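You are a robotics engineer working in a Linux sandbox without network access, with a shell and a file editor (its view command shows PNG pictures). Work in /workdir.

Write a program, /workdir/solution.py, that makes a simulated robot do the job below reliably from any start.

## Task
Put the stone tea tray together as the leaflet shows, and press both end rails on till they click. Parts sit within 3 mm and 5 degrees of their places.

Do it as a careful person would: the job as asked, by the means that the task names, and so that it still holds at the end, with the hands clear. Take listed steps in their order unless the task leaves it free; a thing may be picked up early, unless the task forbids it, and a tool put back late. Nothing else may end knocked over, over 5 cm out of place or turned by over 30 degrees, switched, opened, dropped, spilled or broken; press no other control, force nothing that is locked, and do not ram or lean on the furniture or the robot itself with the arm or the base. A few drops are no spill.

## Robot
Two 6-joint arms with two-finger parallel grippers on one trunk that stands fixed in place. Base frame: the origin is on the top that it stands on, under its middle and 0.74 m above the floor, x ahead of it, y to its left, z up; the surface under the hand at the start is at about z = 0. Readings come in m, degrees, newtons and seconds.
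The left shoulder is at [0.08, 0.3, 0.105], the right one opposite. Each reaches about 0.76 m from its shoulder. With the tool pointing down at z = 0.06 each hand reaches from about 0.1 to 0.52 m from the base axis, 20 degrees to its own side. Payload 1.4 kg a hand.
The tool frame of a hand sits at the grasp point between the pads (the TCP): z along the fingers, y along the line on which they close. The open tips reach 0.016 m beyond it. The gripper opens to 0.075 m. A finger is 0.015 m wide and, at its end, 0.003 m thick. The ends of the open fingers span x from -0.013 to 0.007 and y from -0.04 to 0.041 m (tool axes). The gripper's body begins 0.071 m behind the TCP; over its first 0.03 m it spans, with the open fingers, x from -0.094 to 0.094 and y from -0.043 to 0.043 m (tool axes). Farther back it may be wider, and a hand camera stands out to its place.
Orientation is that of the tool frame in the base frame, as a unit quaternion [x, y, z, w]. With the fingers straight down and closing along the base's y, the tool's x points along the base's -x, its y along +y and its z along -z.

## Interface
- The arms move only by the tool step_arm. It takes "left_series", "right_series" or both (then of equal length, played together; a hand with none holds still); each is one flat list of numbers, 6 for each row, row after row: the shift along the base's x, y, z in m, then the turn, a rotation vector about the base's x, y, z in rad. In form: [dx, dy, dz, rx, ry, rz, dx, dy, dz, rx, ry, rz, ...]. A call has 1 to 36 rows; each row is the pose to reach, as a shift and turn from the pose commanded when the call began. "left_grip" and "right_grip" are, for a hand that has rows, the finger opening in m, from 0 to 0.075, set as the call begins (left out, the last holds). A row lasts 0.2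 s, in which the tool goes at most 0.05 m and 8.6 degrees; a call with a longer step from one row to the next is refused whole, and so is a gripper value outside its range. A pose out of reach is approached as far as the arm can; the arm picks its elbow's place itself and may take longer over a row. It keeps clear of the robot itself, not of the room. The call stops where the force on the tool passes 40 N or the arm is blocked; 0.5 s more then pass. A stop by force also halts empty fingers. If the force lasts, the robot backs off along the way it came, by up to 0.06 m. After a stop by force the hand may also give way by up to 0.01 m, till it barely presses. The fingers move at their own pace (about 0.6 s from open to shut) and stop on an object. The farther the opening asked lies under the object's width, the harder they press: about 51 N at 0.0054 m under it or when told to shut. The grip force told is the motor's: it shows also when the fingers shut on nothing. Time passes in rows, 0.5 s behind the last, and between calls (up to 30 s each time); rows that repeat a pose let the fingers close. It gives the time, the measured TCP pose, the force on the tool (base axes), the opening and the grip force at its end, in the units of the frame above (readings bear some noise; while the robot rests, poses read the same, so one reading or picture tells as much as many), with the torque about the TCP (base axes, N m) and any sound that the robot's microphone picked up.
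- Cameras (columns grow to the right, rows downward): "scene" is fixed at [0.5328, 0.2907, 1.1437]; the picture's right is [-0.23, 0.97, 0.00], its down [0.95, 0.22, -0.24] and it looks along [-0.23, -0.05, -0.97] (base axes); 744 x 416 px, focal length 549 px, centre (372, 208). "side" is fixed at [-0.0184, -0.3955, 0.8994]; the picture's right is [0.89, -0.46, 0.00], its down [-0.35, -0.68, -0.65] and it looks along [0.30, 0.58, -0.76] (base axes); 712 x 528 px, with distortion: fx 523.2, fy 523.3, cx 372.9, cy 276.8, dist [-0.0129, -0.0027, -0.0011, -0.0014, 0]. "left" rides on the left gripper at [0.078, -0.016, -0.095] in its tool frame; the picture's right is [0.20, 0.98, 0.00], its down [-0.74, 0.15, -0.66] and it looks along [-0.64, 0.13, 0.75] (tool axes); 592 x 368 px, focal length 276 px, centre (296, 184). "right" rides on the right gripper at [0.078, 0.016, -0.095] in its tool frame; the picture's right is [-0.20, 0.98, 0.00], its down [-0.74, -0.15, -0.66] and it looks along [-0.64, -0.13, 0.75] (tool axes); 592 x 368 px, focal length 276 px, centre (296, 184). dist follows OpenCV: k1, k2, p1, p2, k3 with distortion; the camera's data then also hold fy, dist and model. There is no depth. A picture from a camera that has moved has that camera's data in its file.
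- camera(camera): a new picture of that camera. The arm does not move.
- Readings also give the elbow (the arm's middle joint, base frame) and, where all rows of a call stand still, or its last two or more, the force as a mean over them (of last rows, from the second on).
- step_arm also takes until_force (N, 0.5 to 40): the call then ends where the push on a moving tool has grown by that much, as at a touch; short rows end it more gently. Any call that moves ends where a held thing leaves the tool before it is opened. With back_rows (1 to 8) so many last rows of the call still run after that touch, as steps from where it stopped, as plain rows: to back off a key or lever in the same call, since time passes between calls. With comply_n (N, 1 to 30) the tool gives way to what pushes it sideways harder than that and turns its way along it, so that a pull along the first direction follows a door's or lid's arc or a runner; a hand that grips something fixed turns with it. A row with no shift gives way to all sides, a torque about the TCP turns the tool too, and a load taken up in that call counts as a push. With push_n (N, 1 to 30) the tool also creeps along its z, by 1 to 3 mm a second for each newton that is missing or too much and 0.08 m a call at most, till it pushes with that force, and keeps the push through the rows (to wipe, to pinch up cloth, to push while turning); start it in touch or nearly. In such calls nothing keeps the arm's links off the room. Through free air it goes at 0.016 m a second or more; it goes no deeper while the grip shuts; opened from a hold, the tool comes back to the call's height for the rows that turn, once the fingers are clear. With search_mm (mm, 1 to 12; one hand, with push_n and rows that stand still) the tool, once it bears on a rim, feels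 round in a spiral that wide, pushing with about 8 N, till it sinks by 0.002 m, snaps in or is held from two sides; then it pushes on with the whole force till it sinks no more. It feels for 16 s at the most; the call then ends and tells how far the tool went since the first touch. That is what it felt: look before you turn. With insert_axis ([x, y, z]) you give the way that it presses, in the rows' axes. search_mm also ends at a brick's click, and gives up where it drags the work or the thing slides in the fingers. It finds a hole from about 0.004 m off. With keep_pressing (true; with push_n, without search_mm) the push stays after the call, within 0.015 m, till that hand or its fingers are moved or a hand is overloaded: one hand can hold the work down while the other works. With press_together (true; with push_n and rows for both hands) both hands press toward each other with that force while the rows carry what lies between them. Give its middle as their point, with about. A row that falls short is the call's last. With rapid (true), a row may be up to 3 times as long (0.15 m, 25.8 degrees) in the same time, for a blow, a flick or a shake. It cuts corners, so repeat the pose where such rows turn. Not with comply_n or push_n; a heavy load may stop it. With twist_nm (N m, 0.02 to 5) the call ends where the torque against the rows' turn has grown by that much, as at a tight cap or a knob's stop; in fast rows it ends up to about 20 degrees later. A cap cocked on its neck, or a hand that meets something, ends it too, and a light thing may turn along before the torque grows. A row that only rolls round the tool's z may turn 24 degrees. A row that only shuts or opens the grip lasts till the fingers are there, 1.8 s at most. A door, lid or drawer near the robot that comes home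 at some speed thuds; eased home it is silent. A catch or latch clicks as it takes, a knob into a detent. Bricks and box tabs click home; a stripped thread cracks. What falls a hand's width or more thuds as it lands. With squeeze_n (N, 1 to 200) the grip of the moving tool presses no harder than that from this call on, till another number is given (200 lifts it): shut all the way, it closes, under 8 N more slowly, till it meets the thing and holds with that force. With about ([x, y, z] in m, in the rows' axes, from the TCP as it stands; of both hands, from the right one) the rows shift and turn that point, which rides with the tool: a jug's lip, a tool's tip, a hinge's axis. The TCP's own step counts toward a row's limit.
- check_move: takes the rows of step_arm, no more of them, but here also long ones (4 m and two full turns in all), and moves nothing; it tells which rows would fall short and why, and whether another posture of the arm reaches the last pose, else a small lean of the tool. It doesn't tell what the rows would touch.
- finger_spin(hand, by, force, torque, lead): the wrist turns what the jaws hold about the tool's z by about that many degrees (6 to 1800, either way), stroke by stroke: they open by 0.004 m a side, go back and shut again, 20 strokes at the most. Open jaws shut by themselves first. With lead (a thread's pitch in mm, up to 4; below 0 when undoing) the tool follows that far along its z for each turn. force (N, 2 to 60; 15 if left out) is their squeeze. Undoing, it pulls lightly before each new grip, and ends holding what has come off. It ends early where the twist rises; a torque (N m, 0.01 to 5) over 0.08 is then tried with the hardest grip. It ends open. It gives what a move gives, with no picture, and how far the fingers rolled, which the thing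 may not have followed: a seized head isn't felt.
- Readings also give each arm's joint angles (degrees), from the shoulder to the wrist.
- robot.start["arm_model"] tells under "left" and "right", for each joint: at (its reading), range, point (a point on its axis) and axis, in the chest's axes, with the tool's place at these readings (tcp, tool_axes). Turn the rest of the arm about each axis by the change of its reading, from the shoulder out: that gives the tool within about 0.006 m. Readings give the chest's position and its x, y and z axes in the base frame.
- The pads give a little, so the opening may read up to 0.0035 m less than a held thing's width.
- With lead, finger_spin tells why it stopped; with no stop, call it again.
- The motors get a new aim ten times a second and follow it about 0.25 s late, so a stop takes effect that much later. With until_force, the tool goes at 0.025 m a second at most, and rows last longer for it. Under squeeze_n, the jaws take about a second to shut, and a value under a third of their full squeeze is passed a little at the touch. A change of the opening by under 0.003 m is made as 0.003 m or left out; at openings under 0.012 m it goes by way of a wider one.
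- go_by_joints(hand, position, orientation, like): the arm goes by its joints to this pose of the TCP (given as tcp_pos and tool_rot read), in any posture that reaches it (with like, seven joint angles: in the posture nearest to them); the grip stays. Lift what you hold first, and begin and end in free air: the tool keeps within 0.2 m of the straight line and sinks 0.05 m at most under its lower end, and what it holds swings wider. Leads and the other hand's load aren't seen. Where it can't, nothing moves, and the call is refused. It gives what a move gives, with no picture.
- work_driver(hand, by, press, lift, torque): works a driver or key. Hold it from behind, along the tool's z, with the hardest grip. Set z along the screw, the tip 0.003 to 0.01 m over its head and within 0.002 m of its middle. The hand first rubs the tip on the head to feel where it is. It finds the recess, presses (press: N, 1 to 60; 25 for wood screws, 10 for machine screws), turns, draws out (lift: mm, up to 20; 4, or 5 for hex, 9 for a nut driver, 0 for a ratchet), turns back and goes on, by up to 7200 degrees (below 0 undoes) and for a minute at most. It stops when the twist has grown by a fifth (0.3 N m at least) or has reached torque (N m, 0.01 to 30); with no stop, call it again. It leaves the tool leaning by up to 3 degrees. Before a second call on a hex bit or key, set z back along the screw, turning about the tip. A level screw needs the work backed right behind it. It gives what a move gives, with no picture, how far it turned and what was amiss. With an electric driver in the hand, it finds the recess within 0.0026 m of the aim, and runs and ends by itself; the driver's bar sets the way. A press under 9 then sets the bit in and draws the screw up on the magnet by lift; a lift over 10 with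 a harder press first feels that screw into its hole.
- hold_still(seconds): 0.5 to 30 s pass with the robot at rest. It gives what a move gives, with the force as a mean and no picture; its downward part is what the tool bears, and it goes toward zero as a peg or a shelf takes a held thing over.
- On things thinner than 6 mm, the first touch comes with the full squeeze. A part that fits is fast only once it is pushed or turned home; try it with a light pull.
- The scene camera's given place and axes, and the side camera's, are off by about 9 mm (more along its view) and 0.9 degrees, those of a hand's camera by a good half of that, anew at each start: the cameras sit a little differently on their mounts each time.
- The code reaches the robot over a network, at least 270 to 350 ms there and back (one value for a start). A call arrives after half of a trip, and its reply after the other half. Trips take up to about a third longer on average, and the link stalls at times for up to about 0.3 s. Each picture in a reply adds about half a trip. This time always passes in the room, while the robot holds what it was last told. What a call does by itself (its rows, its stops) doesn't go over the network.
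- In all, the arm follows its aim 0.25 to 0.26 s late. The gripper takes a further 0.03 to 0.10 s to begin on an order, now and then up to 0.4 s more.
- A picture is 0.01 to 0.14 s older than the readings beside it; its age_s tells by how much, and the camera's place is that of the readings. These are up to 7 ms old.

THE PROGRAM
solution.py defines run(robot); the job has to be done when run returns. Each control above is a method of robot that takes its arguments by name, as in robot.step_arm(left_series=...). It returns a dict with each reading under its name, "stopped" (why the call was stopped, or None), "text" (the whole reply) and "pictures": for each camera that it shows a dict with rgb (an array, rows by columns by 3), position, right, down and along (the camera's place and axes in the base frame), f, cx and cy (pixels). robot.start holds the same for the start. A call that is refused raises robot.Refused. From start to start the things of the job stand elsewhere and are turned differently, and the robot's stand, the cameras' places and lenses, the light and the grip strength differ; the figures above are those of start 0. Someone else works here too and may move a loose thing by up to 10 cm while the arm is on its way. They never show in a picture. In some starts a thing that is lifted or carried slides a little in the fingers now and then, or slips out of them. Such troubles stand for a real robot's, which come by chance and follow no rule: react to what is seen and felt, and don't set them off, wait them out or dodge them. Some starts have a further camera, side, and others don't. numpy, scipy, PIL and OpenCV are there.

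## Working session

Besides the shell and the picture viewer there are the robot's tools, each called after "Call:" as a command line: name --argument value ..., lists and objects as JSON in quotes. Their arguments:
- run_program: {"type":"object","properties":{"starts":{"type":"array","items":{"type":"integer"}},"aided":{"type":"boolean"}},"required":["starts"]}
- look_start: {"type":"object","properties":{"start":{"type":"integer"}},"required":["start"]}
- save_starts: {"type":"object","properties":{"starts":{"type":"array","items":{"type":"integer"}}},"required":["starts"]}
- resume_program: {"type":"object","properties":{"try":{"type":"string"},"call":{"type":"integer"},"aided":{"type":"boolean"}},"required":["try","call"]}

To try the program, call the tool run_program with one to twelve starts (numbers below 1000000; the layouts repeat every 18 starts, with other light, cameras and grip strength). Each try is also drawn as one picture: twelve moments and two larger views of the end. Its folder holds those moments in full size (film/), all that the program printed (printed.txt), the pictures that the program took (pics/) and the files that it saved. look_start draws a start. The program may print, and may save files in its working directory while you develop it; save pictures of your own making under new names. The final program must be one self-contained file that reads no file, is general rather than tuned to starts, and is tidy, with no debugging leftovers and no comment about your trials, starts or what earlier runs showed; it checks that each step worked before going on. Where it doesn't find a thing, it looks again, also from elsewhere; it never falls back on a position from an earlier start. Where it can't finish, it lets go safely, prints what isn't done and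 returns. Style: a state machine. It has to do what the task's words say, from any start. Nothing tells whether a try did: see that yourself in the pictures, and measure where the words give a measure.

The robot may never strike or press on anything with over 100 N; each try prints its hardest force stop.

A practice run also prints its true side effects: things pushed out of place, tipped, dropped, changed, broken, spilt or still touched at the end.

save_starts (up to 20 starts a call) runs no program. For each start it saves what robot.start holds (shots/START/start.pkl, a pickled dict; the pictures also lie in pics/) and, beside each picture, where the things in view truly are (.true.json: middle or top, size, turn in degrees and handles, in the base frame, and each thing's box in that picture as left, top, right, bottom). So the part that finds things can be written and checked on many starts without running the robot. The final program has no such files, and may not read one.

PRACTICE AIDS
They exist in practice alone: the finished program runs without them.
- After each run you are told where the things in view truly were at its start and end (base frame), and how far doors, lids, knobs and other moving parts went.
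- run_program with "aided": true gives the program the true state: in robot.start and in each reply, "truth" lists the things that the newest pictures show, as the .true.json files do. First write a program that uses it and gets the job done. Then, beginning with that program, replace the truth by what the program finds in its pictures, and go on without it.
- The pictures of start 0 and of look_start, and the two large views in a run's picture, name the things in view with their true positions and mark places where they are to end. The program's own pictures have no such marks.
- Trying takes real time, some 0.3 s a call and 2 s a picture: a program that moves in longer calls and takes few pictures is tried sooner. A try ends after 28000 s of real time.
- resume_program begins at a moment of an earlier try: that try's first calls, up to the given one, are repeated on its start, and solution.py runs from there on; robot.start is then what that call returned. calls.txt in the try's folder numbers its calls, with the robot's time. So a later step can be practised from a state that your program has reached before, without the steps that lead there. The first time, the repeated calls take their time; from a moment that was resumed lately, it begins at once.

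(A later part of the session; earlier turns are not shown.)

View /workdir/viz/a.png

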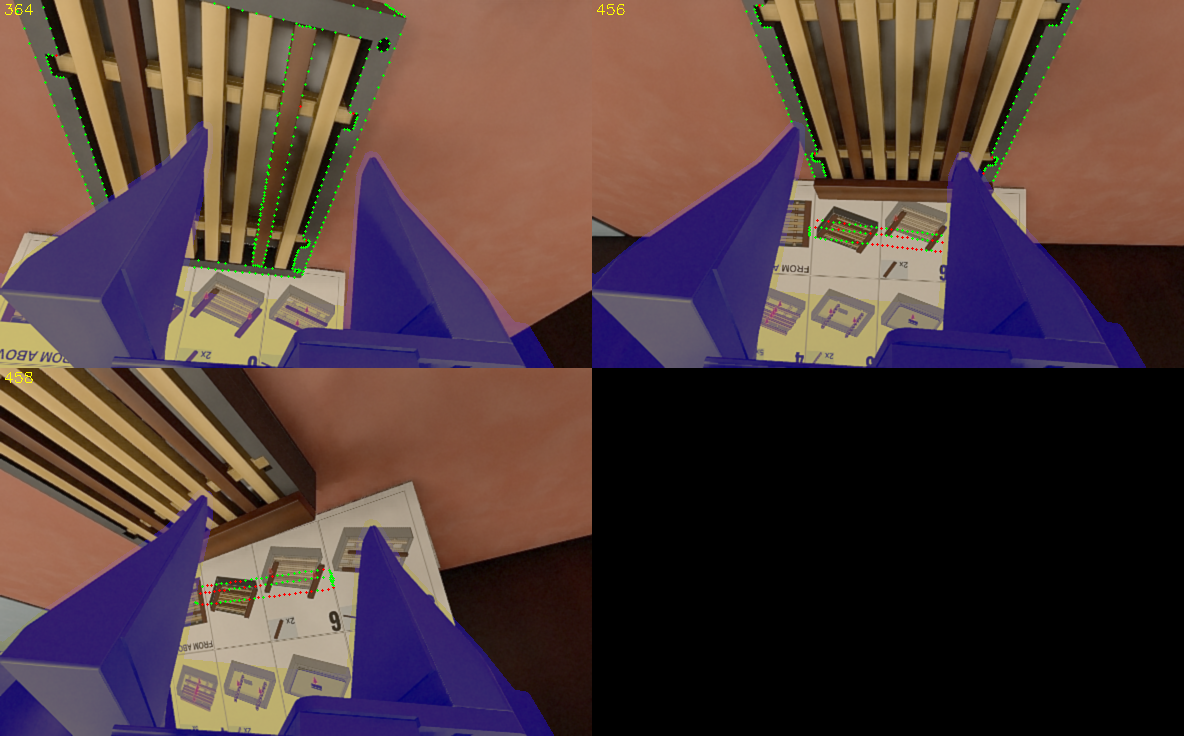

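```bash
cd /workdir && wc -l src/* && cat dev/build.sh && cat src/a_geom.py src/b_shapes.py
```

```text
   324 src/a_geom.py
   223 src/b_shapes.py
   180 src/c_vision.py
   203 src/d_survey.py
   179 src/e_arm.py
   255 src/f_plan.py
   220 src/g_senses.py
   510 src/h_job.py
  2094 total
#!/bin/bash
cd /workdir; cat src/[a-z]_*.py > dev/core.py
if [ "$1" = final ]; then cp dev/core.py solution.py; elif [ -n "$1" ]; then cat dev/core.py "$@" > solution.py; fi
"""Puts the stone tea tray together: drip pan, bearers, pale slats, dark slats, end rails.

Lengths are in metres and joint angles in degrees; poses are 4 x 4 matrices, and small
changes of a pose are 6-vectors (shift, rotation vector). A Kalman filter holds the poses
of all things and cameras together with the errors of the arms, and every picture feeds it
through a match of model edges. The job itself is the state machine `Assembly`.
"""
import itertools
from collections import namedtuple
from dataclasses import dataclass

import cv2
import numpy as np
from scipy.ndimage import gaussian_filter1d
from scipy.optimize import linprog
from scipy.spatial.transform import Rotation

MM = 1e-3
DEG = np.pi / 180
cv2.setNumThreads(1)


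class Setback(Exception):
    """A step did not work; the message tells what was seen or felt."""


# ---------------------------------------------------------------- poses

def pose(position=(0, 0, 0), rotation=np.eye(3)):
    T = np.eye(4)
    T[:3, :3], T[:3, 3] = rotation, position
    return T


def shift(x=0.0, y=0.0, z=0.0):
    return pose((x, y, z))


def turn(axis, degrees):
    """Rotation about the x, y or z axis."""
    i, j = {"x": (1, 2), "y": (2, 0), "z": (0, 1)}[axis]
    T = np.eye(4)
    T[i, i] = T[j, j] = np.cos(degrees * DEG)
    T[j, i] = np.sin(degrees * DEG)
    T[i, j] = -T[j, i]
    return T


def inverse(T):
    return pose(-T[:3, :3].T @ T[:3, 3], T[:3, :3].T)


def exp(step):
    return pose(step[:3], cv2.Rodrigues(np.array(step[3:], float))[0])


def log(T):
    return np.concatenate([T[:3, 3], Rotation.from_matrix(T[:3, :3]).as_rotvec()])


def apply(T, points):
    return np.asarray(points) @ T[:3, :3].T + T[:3, 3]


def adjoint(T):
    """Carries a small change of pose from the axes of T to the axes that T is given in."""
    x, y, z = T[:3, 3]
    A = np.zeros((6, 6))
    A[:3, :3] = A[3:, 3:] = T[:3, :3]
    A[:3, 3:] = np.array([[0, -z, y], [z, 0, -x], [-y, x, 0]]) @ T[:3, :3]
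    return A


def heading(T):
    return np.arctan2(T[1, 0], T[0, 0]) / DEG


def level(T, height=0.0):
    """The level pose with the same place on the table and the same heading."""
    return shift(*T[:2, 3], height) @ turn("z", heading(T))


def apart(A, B):
    """Distance between two poses as seen from above."""
    return np.linalg.norm((A - B)[:2, 3])


def spread(x=0.0, y=0.0, z=0.0, roll=0.0, pitch=0.0, yaw=0.0):
    """Standard deviations of a pose, from millimetres and degrees."""
    return np.array([x * MM, y * MM, z * MM, roll * DEG, pitch * DEG, yaw * DEG])


def covariance(sigma):
    """From standard deviations, or from a matrix whose columns are independent deviations."""
    return np.diag(np.square(sigma)) if np.ndim(sigma) == 1 else sigma @ sigma.T


# ---------------------------------------------------------------- arm kinematics

SIDE = {"left": 1, "right": -1}
DOWN = np.diag([-1.0, 1.0, -1.0, 1.0])
TCP_FROM_WRIST = np.array([0.044, 0, 0.1663])
UPPER_ARM, FOREARM, ELBOW_OFFSET, WRIST_LINK = 0.264, 0.245, 0.06, 0.074
JOINT_MIN = np.array([-148.0, -88, 2, -88, -88, -118])
JOINT_MAX = np.array([148.0, 118, 175, 88, 88, 118])
JOINT_AXES = (2, 1, 1, 1, 0, 2)
JOINT_STIFFNESS = np.array([80.0, 80, 80, 10, 10, 10])
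FINGERTIP = 16 * MM


def arm_base(hand):
    return shift(0.06, 0.3 * SIDE[hand], 0.105)


def links(base, q):
    """The frames of the six joints and, last, that of the tool."""
    steps = (turn("z", q[0]),
             shift(x=0.02) @ turn("y", q[1]),
             shift(z=UPPER_ARM) @ turn("y", q[2] - 90),
             shift(FOREARM, 0, ELBOW_OFFSET) @ turn("y", q[3] - 90),
             shift(z=-WRIST_LINK) @ turn("x", q[4]),
             turn("z", q[5]),
             DOWN @ pose(TCP_FROM_WRIST))
    return np.array(list(itertools.accumulate(steps, np.matmul, initial=base))[1:])


def solve_joints(base, T):
    """Joint angles for a tool pose, regardless of their limits; None if it is too far."""
    T = inverse(base) @ T
    wrist = T[:3, 3] - T[:3, :3] @ TCP_FROM_WRIST
    swing = np.arctan2(wrist[1], wrist[0])
    R = turn("z", -swing / DEG) @ T @ DOWN
    pitch = np.arctan2(R[0, 2], R[2, 2])
    out = np.hypot(wrist[0], wrist[1]) - 0.02 + WRIST_LINK * np.sin(pitch)
    up = wrist[2] + WRIST_LINK * np.cos(pitch)
    lower = np.hypot(FOREARM, ELBOW_OFFSET)
    cosine = (out ** 2 + up ** 2 - UPPER_ARM ** 2 - lower ** 2) / (2 * UPPER_ARM * lower)
    if abs(cosine) > 0.97:
        return None
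    bend = np.arccos(cosine)
    shoulder = np.arctan2(out, up) - np.arctan2(lower * np.sin(bend), UPPER_ARM + lower * cosine)
    elbow = bend + np.arctan2(ELBOW_OFFSET, FOREARM)
    return np.array([swing, shoulder, elbow, pitch + np.pi - shoulder - elbow,
                     -np.arcsin(np.clip(R[1, 2], -1, 1)), np.arctan2(R[1, 0], R[1, 1])]) / DEG


def joint_room(q):
    """Degrees left to the nearest joint limit."""
    return -np.inf if q is None else min((q - JOINT_MIN).min(), (JOINT_MAX - q).min())


def gravity_torques(frames):
    joints, axes = frames[:6, :3, 3], frames[range(6), :3, JOINT_AXES]
    centres = np.vstack([joints[0], (joints[1:4] + joints[2:5]) / 2, joints[4],
                         apply(frames[6], (-0.035, 0, -0.09))])
    weights = 9.81 * np.triu(np.tile([0, 1.5, 1.0, 0.45, 0.4, 0.7], (6, 1)))
    levers = weights @ centres - weights.sum(1)[:, None] * joints
    return levers[:, 0] * axes[:, 1] - levers[:, 1] * axes[:, 0]


def bracing(frames):
    """By how much the commands must lead the joints for each newton that the fingertips press down with."""
    joints, axes = frames[:6, :3, 3], frames[range(6), :3, JOINT_AXES]
    return -np.cross(axes, apply(frames[6], (0, 0, FINGERTIP)) - joints)[:, 2] / JOINT_STIFFNESS / DEG


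def camera_mount(hand):
    along = np.array([-0.6429, 0.1331 * SIDE[hand], 0.7543])
    along /= np.linalg.norm(along)
    right = np.array([along[1], -along[0], 0]) / np.hypot(along[0], along[1])
    return pose((0.078, -0.016 * SIDE[hand], -0.0945), np.column_stack([right, np.cross(along, right), along]))


# ---------------------------------------------------------------- the filter

class Filter:
    """Joint covariance of all that is estimated; each member keeps its own mean."""

    def __init__(self):
        self.cov = np.zeros((0, 0))
        self.members = []

    def enrol(self, member, sigma):
        size = len(self.cov)
        self.cov = np.pad(self.cov, (0, len(sigma)))
        self.members.append(member)
        member.slot = slice(size, size + len(sigma))
        self.blur(member.slot, sigma)

    def blur(self, slot, sigma):
        self.cov[slot, slot] += covariance(sigma)

    def fade(self, slot, keep):
        self.cov[slot] *= np.reshape(keep, (-1, 1))
        self.cov[:, slot] *= keep

    def select(self, slot):
        return np.eye(len(self.cov))[slot]

    def replace(self, slot, J):
        """Makes a member a linear function of all that was estimated so far."""
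        change = np.eye(len(self.cov))
        change[slot] = J
        self.cov = change @ self.cov @ change.T

    def surprise(self, J, residual):
        return residual @ np.linalg.solve(J @ self.cov @ J.T + np.eye(len(J)), residual)

    def update(self, J, residual):
        """Takes in measurements whose noise has unit variance."""
        cross = self.cov @ J.T
        gain = np.linalg.solve(J @ cross + np.eye(len(J)), cross.T).T
        self.cov -= gain @ cross.T
        self.cov = (self.cov + self.cov.T) / 2
        step = gain @ residual
        for member in self.members:
            member.correct(step[member.slot])


class Frame:
    """An uncertain pose, given in the base frame or in a parent that carries it."""

    def __init__(self, estimate, local, sigma, parent=None):
        self.filter, self.local, self.parent = estimate, local, parent
        estimate.enrol(self, sigma)

    @property
    def world(self):
        return self.local if self.parent is None else self.parent.world @ self.local

    def jacobian(self):
        J = np.zeros((6, len(self.filter.cov))) if self.parent is None else self.parent.jacobian()
        J[:, self.slot] += adjoint(self.world)
        return J

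    def against(self, other):
        """Jacobian of this pose as seen from another frame, in its own axes."""
        return adjoint(inverse(self.world)) @ (self.jacobian() - (0 if other is None else other.jacobian()))

    def correct(self, step):
        self.local = self.local @ exp(step)

    def loosen(self, sigma):
        self.filter.blur(self.slot, sigma)

    def reset(self, local, sigma, parent=None):
        self.local, self.parent = local, parent
        self.filter.fade(self.slot, 0.0)
        self.loosen(sigma)

    def move(self, offset):
        """Takes another frame on the same body for this one."""
        self.filter.replace(self.slot, adjoint(inverse(offset)) @ self.filter.select(self.slot))
        self.local = self.local @ offset

    def pin(self, local, sigma):
        """Takes in the knowledge that the pose is this one, as far as the deviations are finite."""
        self.filter.update(self.filter.select(self.slot) / sigma[:, None], log(inverse(self.local) @ local) / sigma)

    def attach(self, parent):
        """Hands the frame over to another parent without moving it."""
        self.filter.replace(self.slot, self.against(parent))
        self.local = self.world if parent is None else inverse(parent.world) @ self.world
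        self.parent = parent


class Tool:
    """Where the tool truly is for given joint readings.

    Each joint has a fixed offset, a sag under gravity, a backlash, and a rest that changes
    whenever it moves.
    """
    REST = np.array([0.07, 0.04, 0.04, 0.06, 0.06, 0.06])
    DRIFT = np.array([0.01, 0.015, 0.015, 0.025, 0.025, 0.025])

    def __init__(self, estimate, hand, q):
        self.filter, self.q, self.slack = estimate, q, np.zeros(6)
        lean = exp([0, 0, 0, 0.25 * DEG * SIDE[hand], -0.75 * DEG, 0])
        self.base = Frame(estimate, arm_base(hand) @ lean, spread(6, 5, 3, 0.3, 0.3, 0))
        self.errors = np.array([np.zeros(6), [0, 0.035, 0.02, 0.3, 0.5, 0],
                                [-0.14, -0.04, -0.02, -0.02, -0.02, -0.02], np.zeros(6)])
        estimate.enrol(self, np.concatenate([[1, 0.7, 1.2, 3, 3, 3], [0, 0.03, 0.06, 0.3, 0.4, 0.1],
                                             [0.04, 0.02, 0.02, 0.02, 0.02, 0.02], self.REST]))
        self.correct(np.zeros(24))

    def correct(self, step):
        self.errors = self.errors + step.reshape(4, 6)
        self.frames = links(self.base.local, self.q + self.deviation(self.q))
        self.world = self.frames[6]

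    def factors(self, q):
        return np.array([np.ones(6), gravity_torques(links(self.base.local, q)), self.slack, np.ones(6)])

    def deviation(self, q):
        return (self.errors * self.factors(q)).sum(0)

    def twists(self):
        """Motion of the tool for one degree of each joint."""
        axes = self.frames[range(6), :3, JOINT_AXES]
        return np.hstack([np.cross(self.frames[:6, :3, 3], axes), axes]).T * DEG

    def jacobian(self):
        J = self.base.jacobian()
        J[:, self.slot] = np.tile(self.twists(), 4) * self.factors(self.q).ravel()
        return J

    def moved_to(self, q, slack=None):
        """Takes new joint readings; `slack` tells on which side the backlash now lies."""
        travel = q - self.q
        keep = np.exp(-np.abs(travel) / 0.6)
        rest = slice(self.slot.stop - 6, self.slot.stop)
        self.filter.fade(rest, keep)
        self.filter.blur(rest, self.REST * np.sqrt(1 - keep ** 2))
        self.filter.blur(slice(self.slot.start, self.slot.start + 6), self.DRIFT * np.sqrt(np.abs(travel).max() / 30))
        self.errors[3] *= keep
        self.q, self.slack = q, np.clip(self.slack + travel / 0.14, -1, 1) if slack is None else slack
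        self.correct(np.zeros(24))

    def at(self, q):
        return links(self.base.local, q + self.deviation(q))[6]

    def readings_for(self, T):
        q = solve_joints(self.base.local, T)
        return None if q is None else q - self.deviation(q - self.errors[0])


# ---------------------------------------------------------------- shapes

Edge = namedtuple("Edge", "start end inward on_top contrast")
UP = np.array([0.0, 0, 1])
RED, BLUE, YELLOW = np.array([1.0, 0, 0]), np.array([0.0, 0, 1]), np.array([0.0, 1, -1])
SIGNS = (1, -1)


class Shape:
    """Solid boxes and sampled edges of a thing, given in millimetres.

    The origin is the middle of the underside and x runs lengthwise. Each edge points inward
    to its own face; `contrast` tells whether that face has more (1) or less (-1) of the
    shape's colour than the table behind it, and a top face is lighter than the side below it.
    `vague` is how far the rounding of an edge may seem to shift it, and `pegs` are pale spots.
    """

    def __init__(self, boxes, edges, colour, vague=0.1, pegs=()):
        self.boxes = np.sort(np.array(boxes, float), axis=1) * MM
        self.low, self.high = self.boxes[:, 0].min(0), self.boxes[:, 1].max(0)
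        self.colour, self.vague, self.pegs = colour, vague * MM, np.reshape(pegs, (-1, 3)) * MM
        rows = []
        for number, edge in enumerate(edges):
            start, run = np.array(edge.start, float), np.subtract(edge.end, edge.start)
            length = np.linalg.norm(run)
            count = int(np.clip(length / 2.5, 1, 4 + length / 9))
            rows += [[*(start + run * (k + 1) / (count + 1)) * MM, *run / length, *edge.inward,
                      edge.on_top, edge.contrast, number] for k in range(count)]
        rows = np.array(rows).reshape(-1, 12)
        self.points, self.directions, self.inward = rows[:, :3], rows[:, 3:6], rows[:, 6:9]
        self.on_top, self.contrast, self.edge = rows[:, 9] > 0, rows[:, 10], rows[:, 11].astype(int)


def outline(x0, x1, y, z, contrast, on_top=True, hollow=False, corner=0):
    """The edges of a level rectangle: of a top face, of a hole in one, or of a foot."""
    sense = -1 if hollow else 1
    sides = [((x0 + corner, s * y, z), (x1 - corner, s * y, z), (0, -s * sense, 0)) for s in SIGNS]
    ends = [((x, corner - y, z), (x, y - corner, z), (s * sense, 0, 0)) for x, s in ((x0, 1), (x1, -1))]
    return [Edge(a, b, inward if on_top else UP, on_top, contrast) for a, b, inward in sides + ends]


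def bar_shape(length, width, height, bevel, colour, contrast, pegs=()):
    x, y = length / 2, width / 2
    edges = outline(-x, x, y - bevel, height, contrast) + outline(-x, x, y, 1, 0, on_top=False)
    return Shape([[(-x, -y, 0), (x, y, height)]], edges, colour, 0.15 + bevel / 3, pegs)


TOOTH_ENDS = [-95.5] + [notch + s * 7 for notch in range(-75, 76, 25) for s in (-1, 1)] + [95.5]
TEETH = list(zip(TOOTH_ENDS[::2], TOOTH_ENDS[1::2]))
NOTCHES = list(zip(TOOTH_ENDS[1::2], TOOTH_ENDS[2::2]))


def bearer_shape():
    boxes, edges = [[(-95.5, -6, 0), (95.5, 6, 11)]], outline(-95.5, 95.5, 6, 2.2, 0, on_top=False)
    for x0, x1 in TEETH:
        boxes.append([(x0, -6, 11), (x1, 6, 17.8)])
        edges += outline(x0, x1, 6, 17.8, 1)
    for x0, x1 in NOTCHES:
        edges += outline(x0, x1, 6, 11, 1)
    return Shape(boxes, edges, YELLOW)


def comb_shape():
    """A bearer on its side."""
    boxes = [[(-95.5, -1.5, 0), (95.5, 9.5, 12)]] + [[(x0, -9.5, 0), (x1, -1.5, 12)] for x0, x1 in TEETH]
    corners = [(x, y) for x0, x1 in TEETH for x, y in ((x0, -1.5), (x0, -9), (x1, -9), (x1, -1.5))]
    corners = np.array([(x, y, 12) for x, y in corners + [(95.5, 9.5), (-95.5, 9.5), corners[0]]])
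    edges = [Edge(a, b, np.cross(UP, np.sign(b - a)), True, 1) for a, b in zip(corners, corners[1:])]
    return Shape(boxes, edges + [Edge((-95.5, 9.5, 1), (95.5, 9.5, 1), UP, False, 0)], YELLOW, 0.2)


def pan_shape():
    boxes = [[(-118, -85, 0), (118, 85, 1.5)], [(-24.1, -3.3, 1.5), (24.1, 3.3, 18.9)]]
    boxes += [[(117 * s, -75, 0), (118.3 * s, 75, 18.7)] for s in SIGNS]
    boxes += [[(-108, 84 * s, 0), (108, 85 * s, 18.7)] for s in SIGNS]
    rim = [edge._replace(on_top=False) for edge in outline(-118.3, 118.3, 85, 18.7, 1, corner=14)]
    fin = outline(-24.1, 24.1, 3.3, 18.9, -1, corner=1) + outline(-24.5, 24.5, 3.8, 1.5, -1, on_top=False, corner=1)
    return Shape(boxes, rim + fin, BLUE, 0.3)


def tray_shape():
    boxes = [[(-135, -102, 0), (135, 102, 8)]]
    edges = outline(-135, 135, 102, 54, -1) + outline(-135, 135, 102, 2.3, -1, on_top=False)
    for s in SIGNS:
        boxes += [[(121 * s, -102, 0), (135 * s, 102, 54)], [(-135, 88 * s, 0), (135, 102 * s, 30)],
                  [(-135, 96 * s, 0), (135, 102 * s, 54)]]
        edges.append(Edge((121 * s, -88, 54), (121 * s, 88, 54), (s, 0, 0), True, 0))
        for x0, x1 in ((-121, -76.5), (-63.5, 63.5), (76.5, 121)):
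            boxes.append([(x0, 88 * s, 0), (x1, 102 * s, 54)])
            edges.append(Edge((x0, 88 * s, 54), (x1, 88 * s, 54), (0, s, 0), True, 0))
        for t in SIGNS:
            edges.append(Edge((135 * t, 102 * s, 2), (135 * t, 102 * s, 54), (-t, -s, 0), False, 0))
            edges.append(Edge((63.5 * t, 96 * s, 54), (76.5 * t, 96 * s, 54), (0, s, 0), True, 1))
            edges += [Edge((x * t, 88 * s, 54), (x * t, 96 * s, 54), (side * t, 0, 0), True, 1)
                      for x, side in ((63.5, -1), (76.5, 1))]
            for out in (turn("z", angle)[:3, 0] for angle in range(0, 360, 60)):
                rim = np.array([120 * t, 95 * s, 54]) + 3.4 * out
                edges.append(Edge(rim - np.cross(UP, out), rim + np.cross(UP, out), out, True, 1))
    return Shape(boxes, edges, RED)


FINGER_OUTER = np.array([(6.0, 3.1, 13.0), (6.2, 7.5, -12.0), (6.2, 23.0, -49.1), (3.0, 26.4, -56.6)])
FINGER_INNER = np.array([(-7.3, 0, 11.8), (-17.6, 0.05, 0.7), (-35.3, 1.3, -19.2)])
FINGER_SOLIDS = (np.vstack([FINGER_OUTER[:2], FINGER_INNER[:2], (6, 0, 16), (6, 3, 16), (-7, 0, 16), (6, 0, -12)]),
                 np.vstack([FINGER_OUTER[1:], FINGER_INNER[1:], (6, 0, -12), (7, 0, -62), (7, 26, -62),
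                            (-70, 1.5, -60)]))
PALM = np.array(list(itertools.product((-60, 7.5), (-66, 66), (-60, -85))))


def finger_shape(gap):
    edges = []
    for s in SIGNS:
        outer, inner = ((line + (0, gap / 2 / MM, 0)) * (1, s, 1) for line in (FINGER_OUTER, FINGER_INNER))
        edges += [Edge(a, b, (0, -s, 0), False, -1) for a, b in zip(outer, outer[1:])]
        if gap > 0.05:
            edges += [Edge(a, b, (0, s, 0), False, -1) for a, b in zip(inner, inner[1:])]
    return Shape([[(0, 0, 0), (0, 0, 0)]], edges, RED, 0)


@dataclass
class Grip:
    """How a part is taken: how far from its middle, how far above its underside, and its width there.
    The spare offsets do for carrying it, but not for putting it in."""
    offsets: tuple
    depth: float
    width: float
    spare: tuple = ()


@dataclass
class Stroke:
    """A stage of putting a part in. In so many rows it comes to `goal`: the heights of its leading
    and its trailing end above the seat, and its shift towards the leading end. Meanwhile it feels
    for its opening in waves along it, across it and about the leading end, given as (width, rows)."""
    rows: int
    goal: tuple
    along: tuple = (0, 1)
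    across: tuple = (0, 1)
    about: tuple = (0, 1)


@dataclass
class Fit:
    """How a part goes in: the tray guides it from `entry` above its seat, and it comes to rest
    at `rest` with `play` to each side."""
    entry: float
    rest: float
    play: float
    strokes: tuple


@dataclass(eq=False)
class Kind:
    """A sort of thing, the height at which it lies about, and its seats in the tray. A part that
    has fallen over is a kind of its own, with the pose of the `upright` part in its frame."""
    name: str
    shape: Shape
    rest: float = 0
    grip: Grip = None
    fit: Fit = None
    seats: list = ()
    upright: np.ndarray = None


def notches(*numbers):
    return [shift(0, (number - 4) * 25 * MM, 41 * MM) for number in numbers]


def crosswise(x, z):
    return [shift(s * x * MM, 0, z * MM) @ turn("z", 90) for s in SIGNS]


PAN_FIT = Fit(46 * MM, 0, 3 * MM, (Stroke(0, (48, 48, 0)), Stroke(7, (37, 37, 0), (1.5, 7), (1.5, 5))))
BEARER_FIT = Fit(24 * MM, 0, 0.5 * MM, (Stroke(0, (26, 30, -2.5)),
                                        Stroke(18, (17, 28, -2.5), across=(3, 7)),
                                        Stroke(3, (17, 26, 2)),
                                        Stroke(18, (13, 16, 1.5), about=(1.1, 7))))
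SLAT_FIT = Fit(13 * MM, 0, 1 * MM, (Stroke(0, (15, 19, -4)),
                                    Stroke(3, (8, 18, -4)),
                                    Stroke(3, (8, 17, 3)),
                                    Stroke(4, (8, 9, 3)),
                                    Stroke(16, (0, 2, 0), across=(2, 7), about=(0.5, 11))))
RAIL_FIT = Fit(11 * MM, 1.5 * MM, 0.4 * MM, (Stroke(0, (11.5, 18, -1.3)),
                                             Stroke(64, (5, 18, -1.3), (4.2, 7), (3, 30)),
                                             Stroke(3, (4, 13, -0.5)),
                                             Stroke(32, (2, 3, 0), (0.9, 5), about=(1.2, 8))))
BEARER_GRIP = Grip((37.5 * MM,), 4 * MM, 12 * MM, (-37.5 * MM, 62.5 * MM, -62.5 * MM))
SLAT_GRIP = Grip((0,), 3.5 * MM, 13 * MM, (45 * MM, -45 * MM, 95 * MM, -95 * MM))
RAIL_GRIP = Grip((45 * MM, 70 * MM, -45 * MM, -70 * MM), 4 * MM, 30 * MM)
TRAY = Kind("stone tray", tray_shape())
LEAFLET = Kind("leaflet", Shape([[(0, -210, 0), (120, 210, 330)]], [], BLUE))
WALL = Kind("tray wall", Shape([[(-88, -7, 0), (88, 7, 54)]], [], RED), 0, Grip((0, 40 * MM, -40 * MM), 40 * MM, 14 * MM))
WALLS = [shift(y=s * 95 * MM) for s in SIGNS] + crosswise(128, 0)
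BLOCK = Kind("rail block", bar_shape(110, 40, 14, 0, YELLOW, 1))
PAN = Kind("drip pan", pan_shape(), 0, Grip((0,), 6 * MM, 8 * MM), PAN_FIT, [shift(z=8.3 * MM)])
BEARER = Kind("bearer", bearer_shape(), 0, BEARER_GRIP, BEARER_FIT, crosswise(70, 30))
PALE_SLAT = Kind("pale slat", bar_shape(240, 13, 13, 0, YELLOW, 1), 0, SLAT_GRIP, SLAT_FIT, notches(1, 3, 4, 5, 7))
DARK_SLAT = Kind("dark slat", bar_shape(240, 13, 13, 0.15, RED, -1), 0, SLAT_GRIP, SLAT_FIT, notches(2, 6))
RAIL = Kind("end rail", bar_shape(204, 30, 12, 0.35, RED, -1), 13 * MM, RAIL_GRIP, RAIL_FIT, crosswise(120, 54))
LEAFLET_STEPS = (PAN, BEARER, PALE_SLAT, DARK_SLAT, RAIL)


def fallen(kind, shape, roll):
    """The postures of a part that has rolled on to its side or its back."""
    width, height = (shape.high - shape.low)[1:]
    upright = shift(z=height / 2) @ turn("x", roll) @ shift(z=-(width if roll == 90 else height) / 2)
    grip = Grip(kind.grip.offsets + kind.grip.spare, max(3 * MM, height - 12 * MM), width)
    lying = Kind(kind.name, shape, grip=grip, upright=upright)
    return [(lying, shift(z=-kind.rest) @ turn("z", end)) for end in range(0, 360, 2 * roll)]


def tipped(side):
    """A rail that leans on its pegs and one long edge."""
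    return shift(0, side * 15 * MM, -RAIL.rest) @ turn("x", -side * 42) @ shift(0, -side * 15 * MM)


POSTURES = {kind: [(kind, np.eye(4))] for kind in LEAFLET_STEPS}
POSTURES[BEARER] += fallen(BEARER, comb_shape(), 90) + fallen(BEARER, bar_shape(191, 12, 19, 0, YELLOW, 1), 180)
POSTURES[RAIL] += [(RAIL, tipped(side)) for side in SIGNS]
POSTURES[RAIL] += fallen(RAIL, bar_shape(204, 12, 30, 0.35, RED, -1, [(95 * s, 13, 15) for s in SIGNS]), 90)
POSTURES[RAIL] += fallen(RAIL, bar_shape(204, 30, 12, 0.35, RED, -1, [(95 * s, 0, 20) for s in SIGNS]), 180)
```

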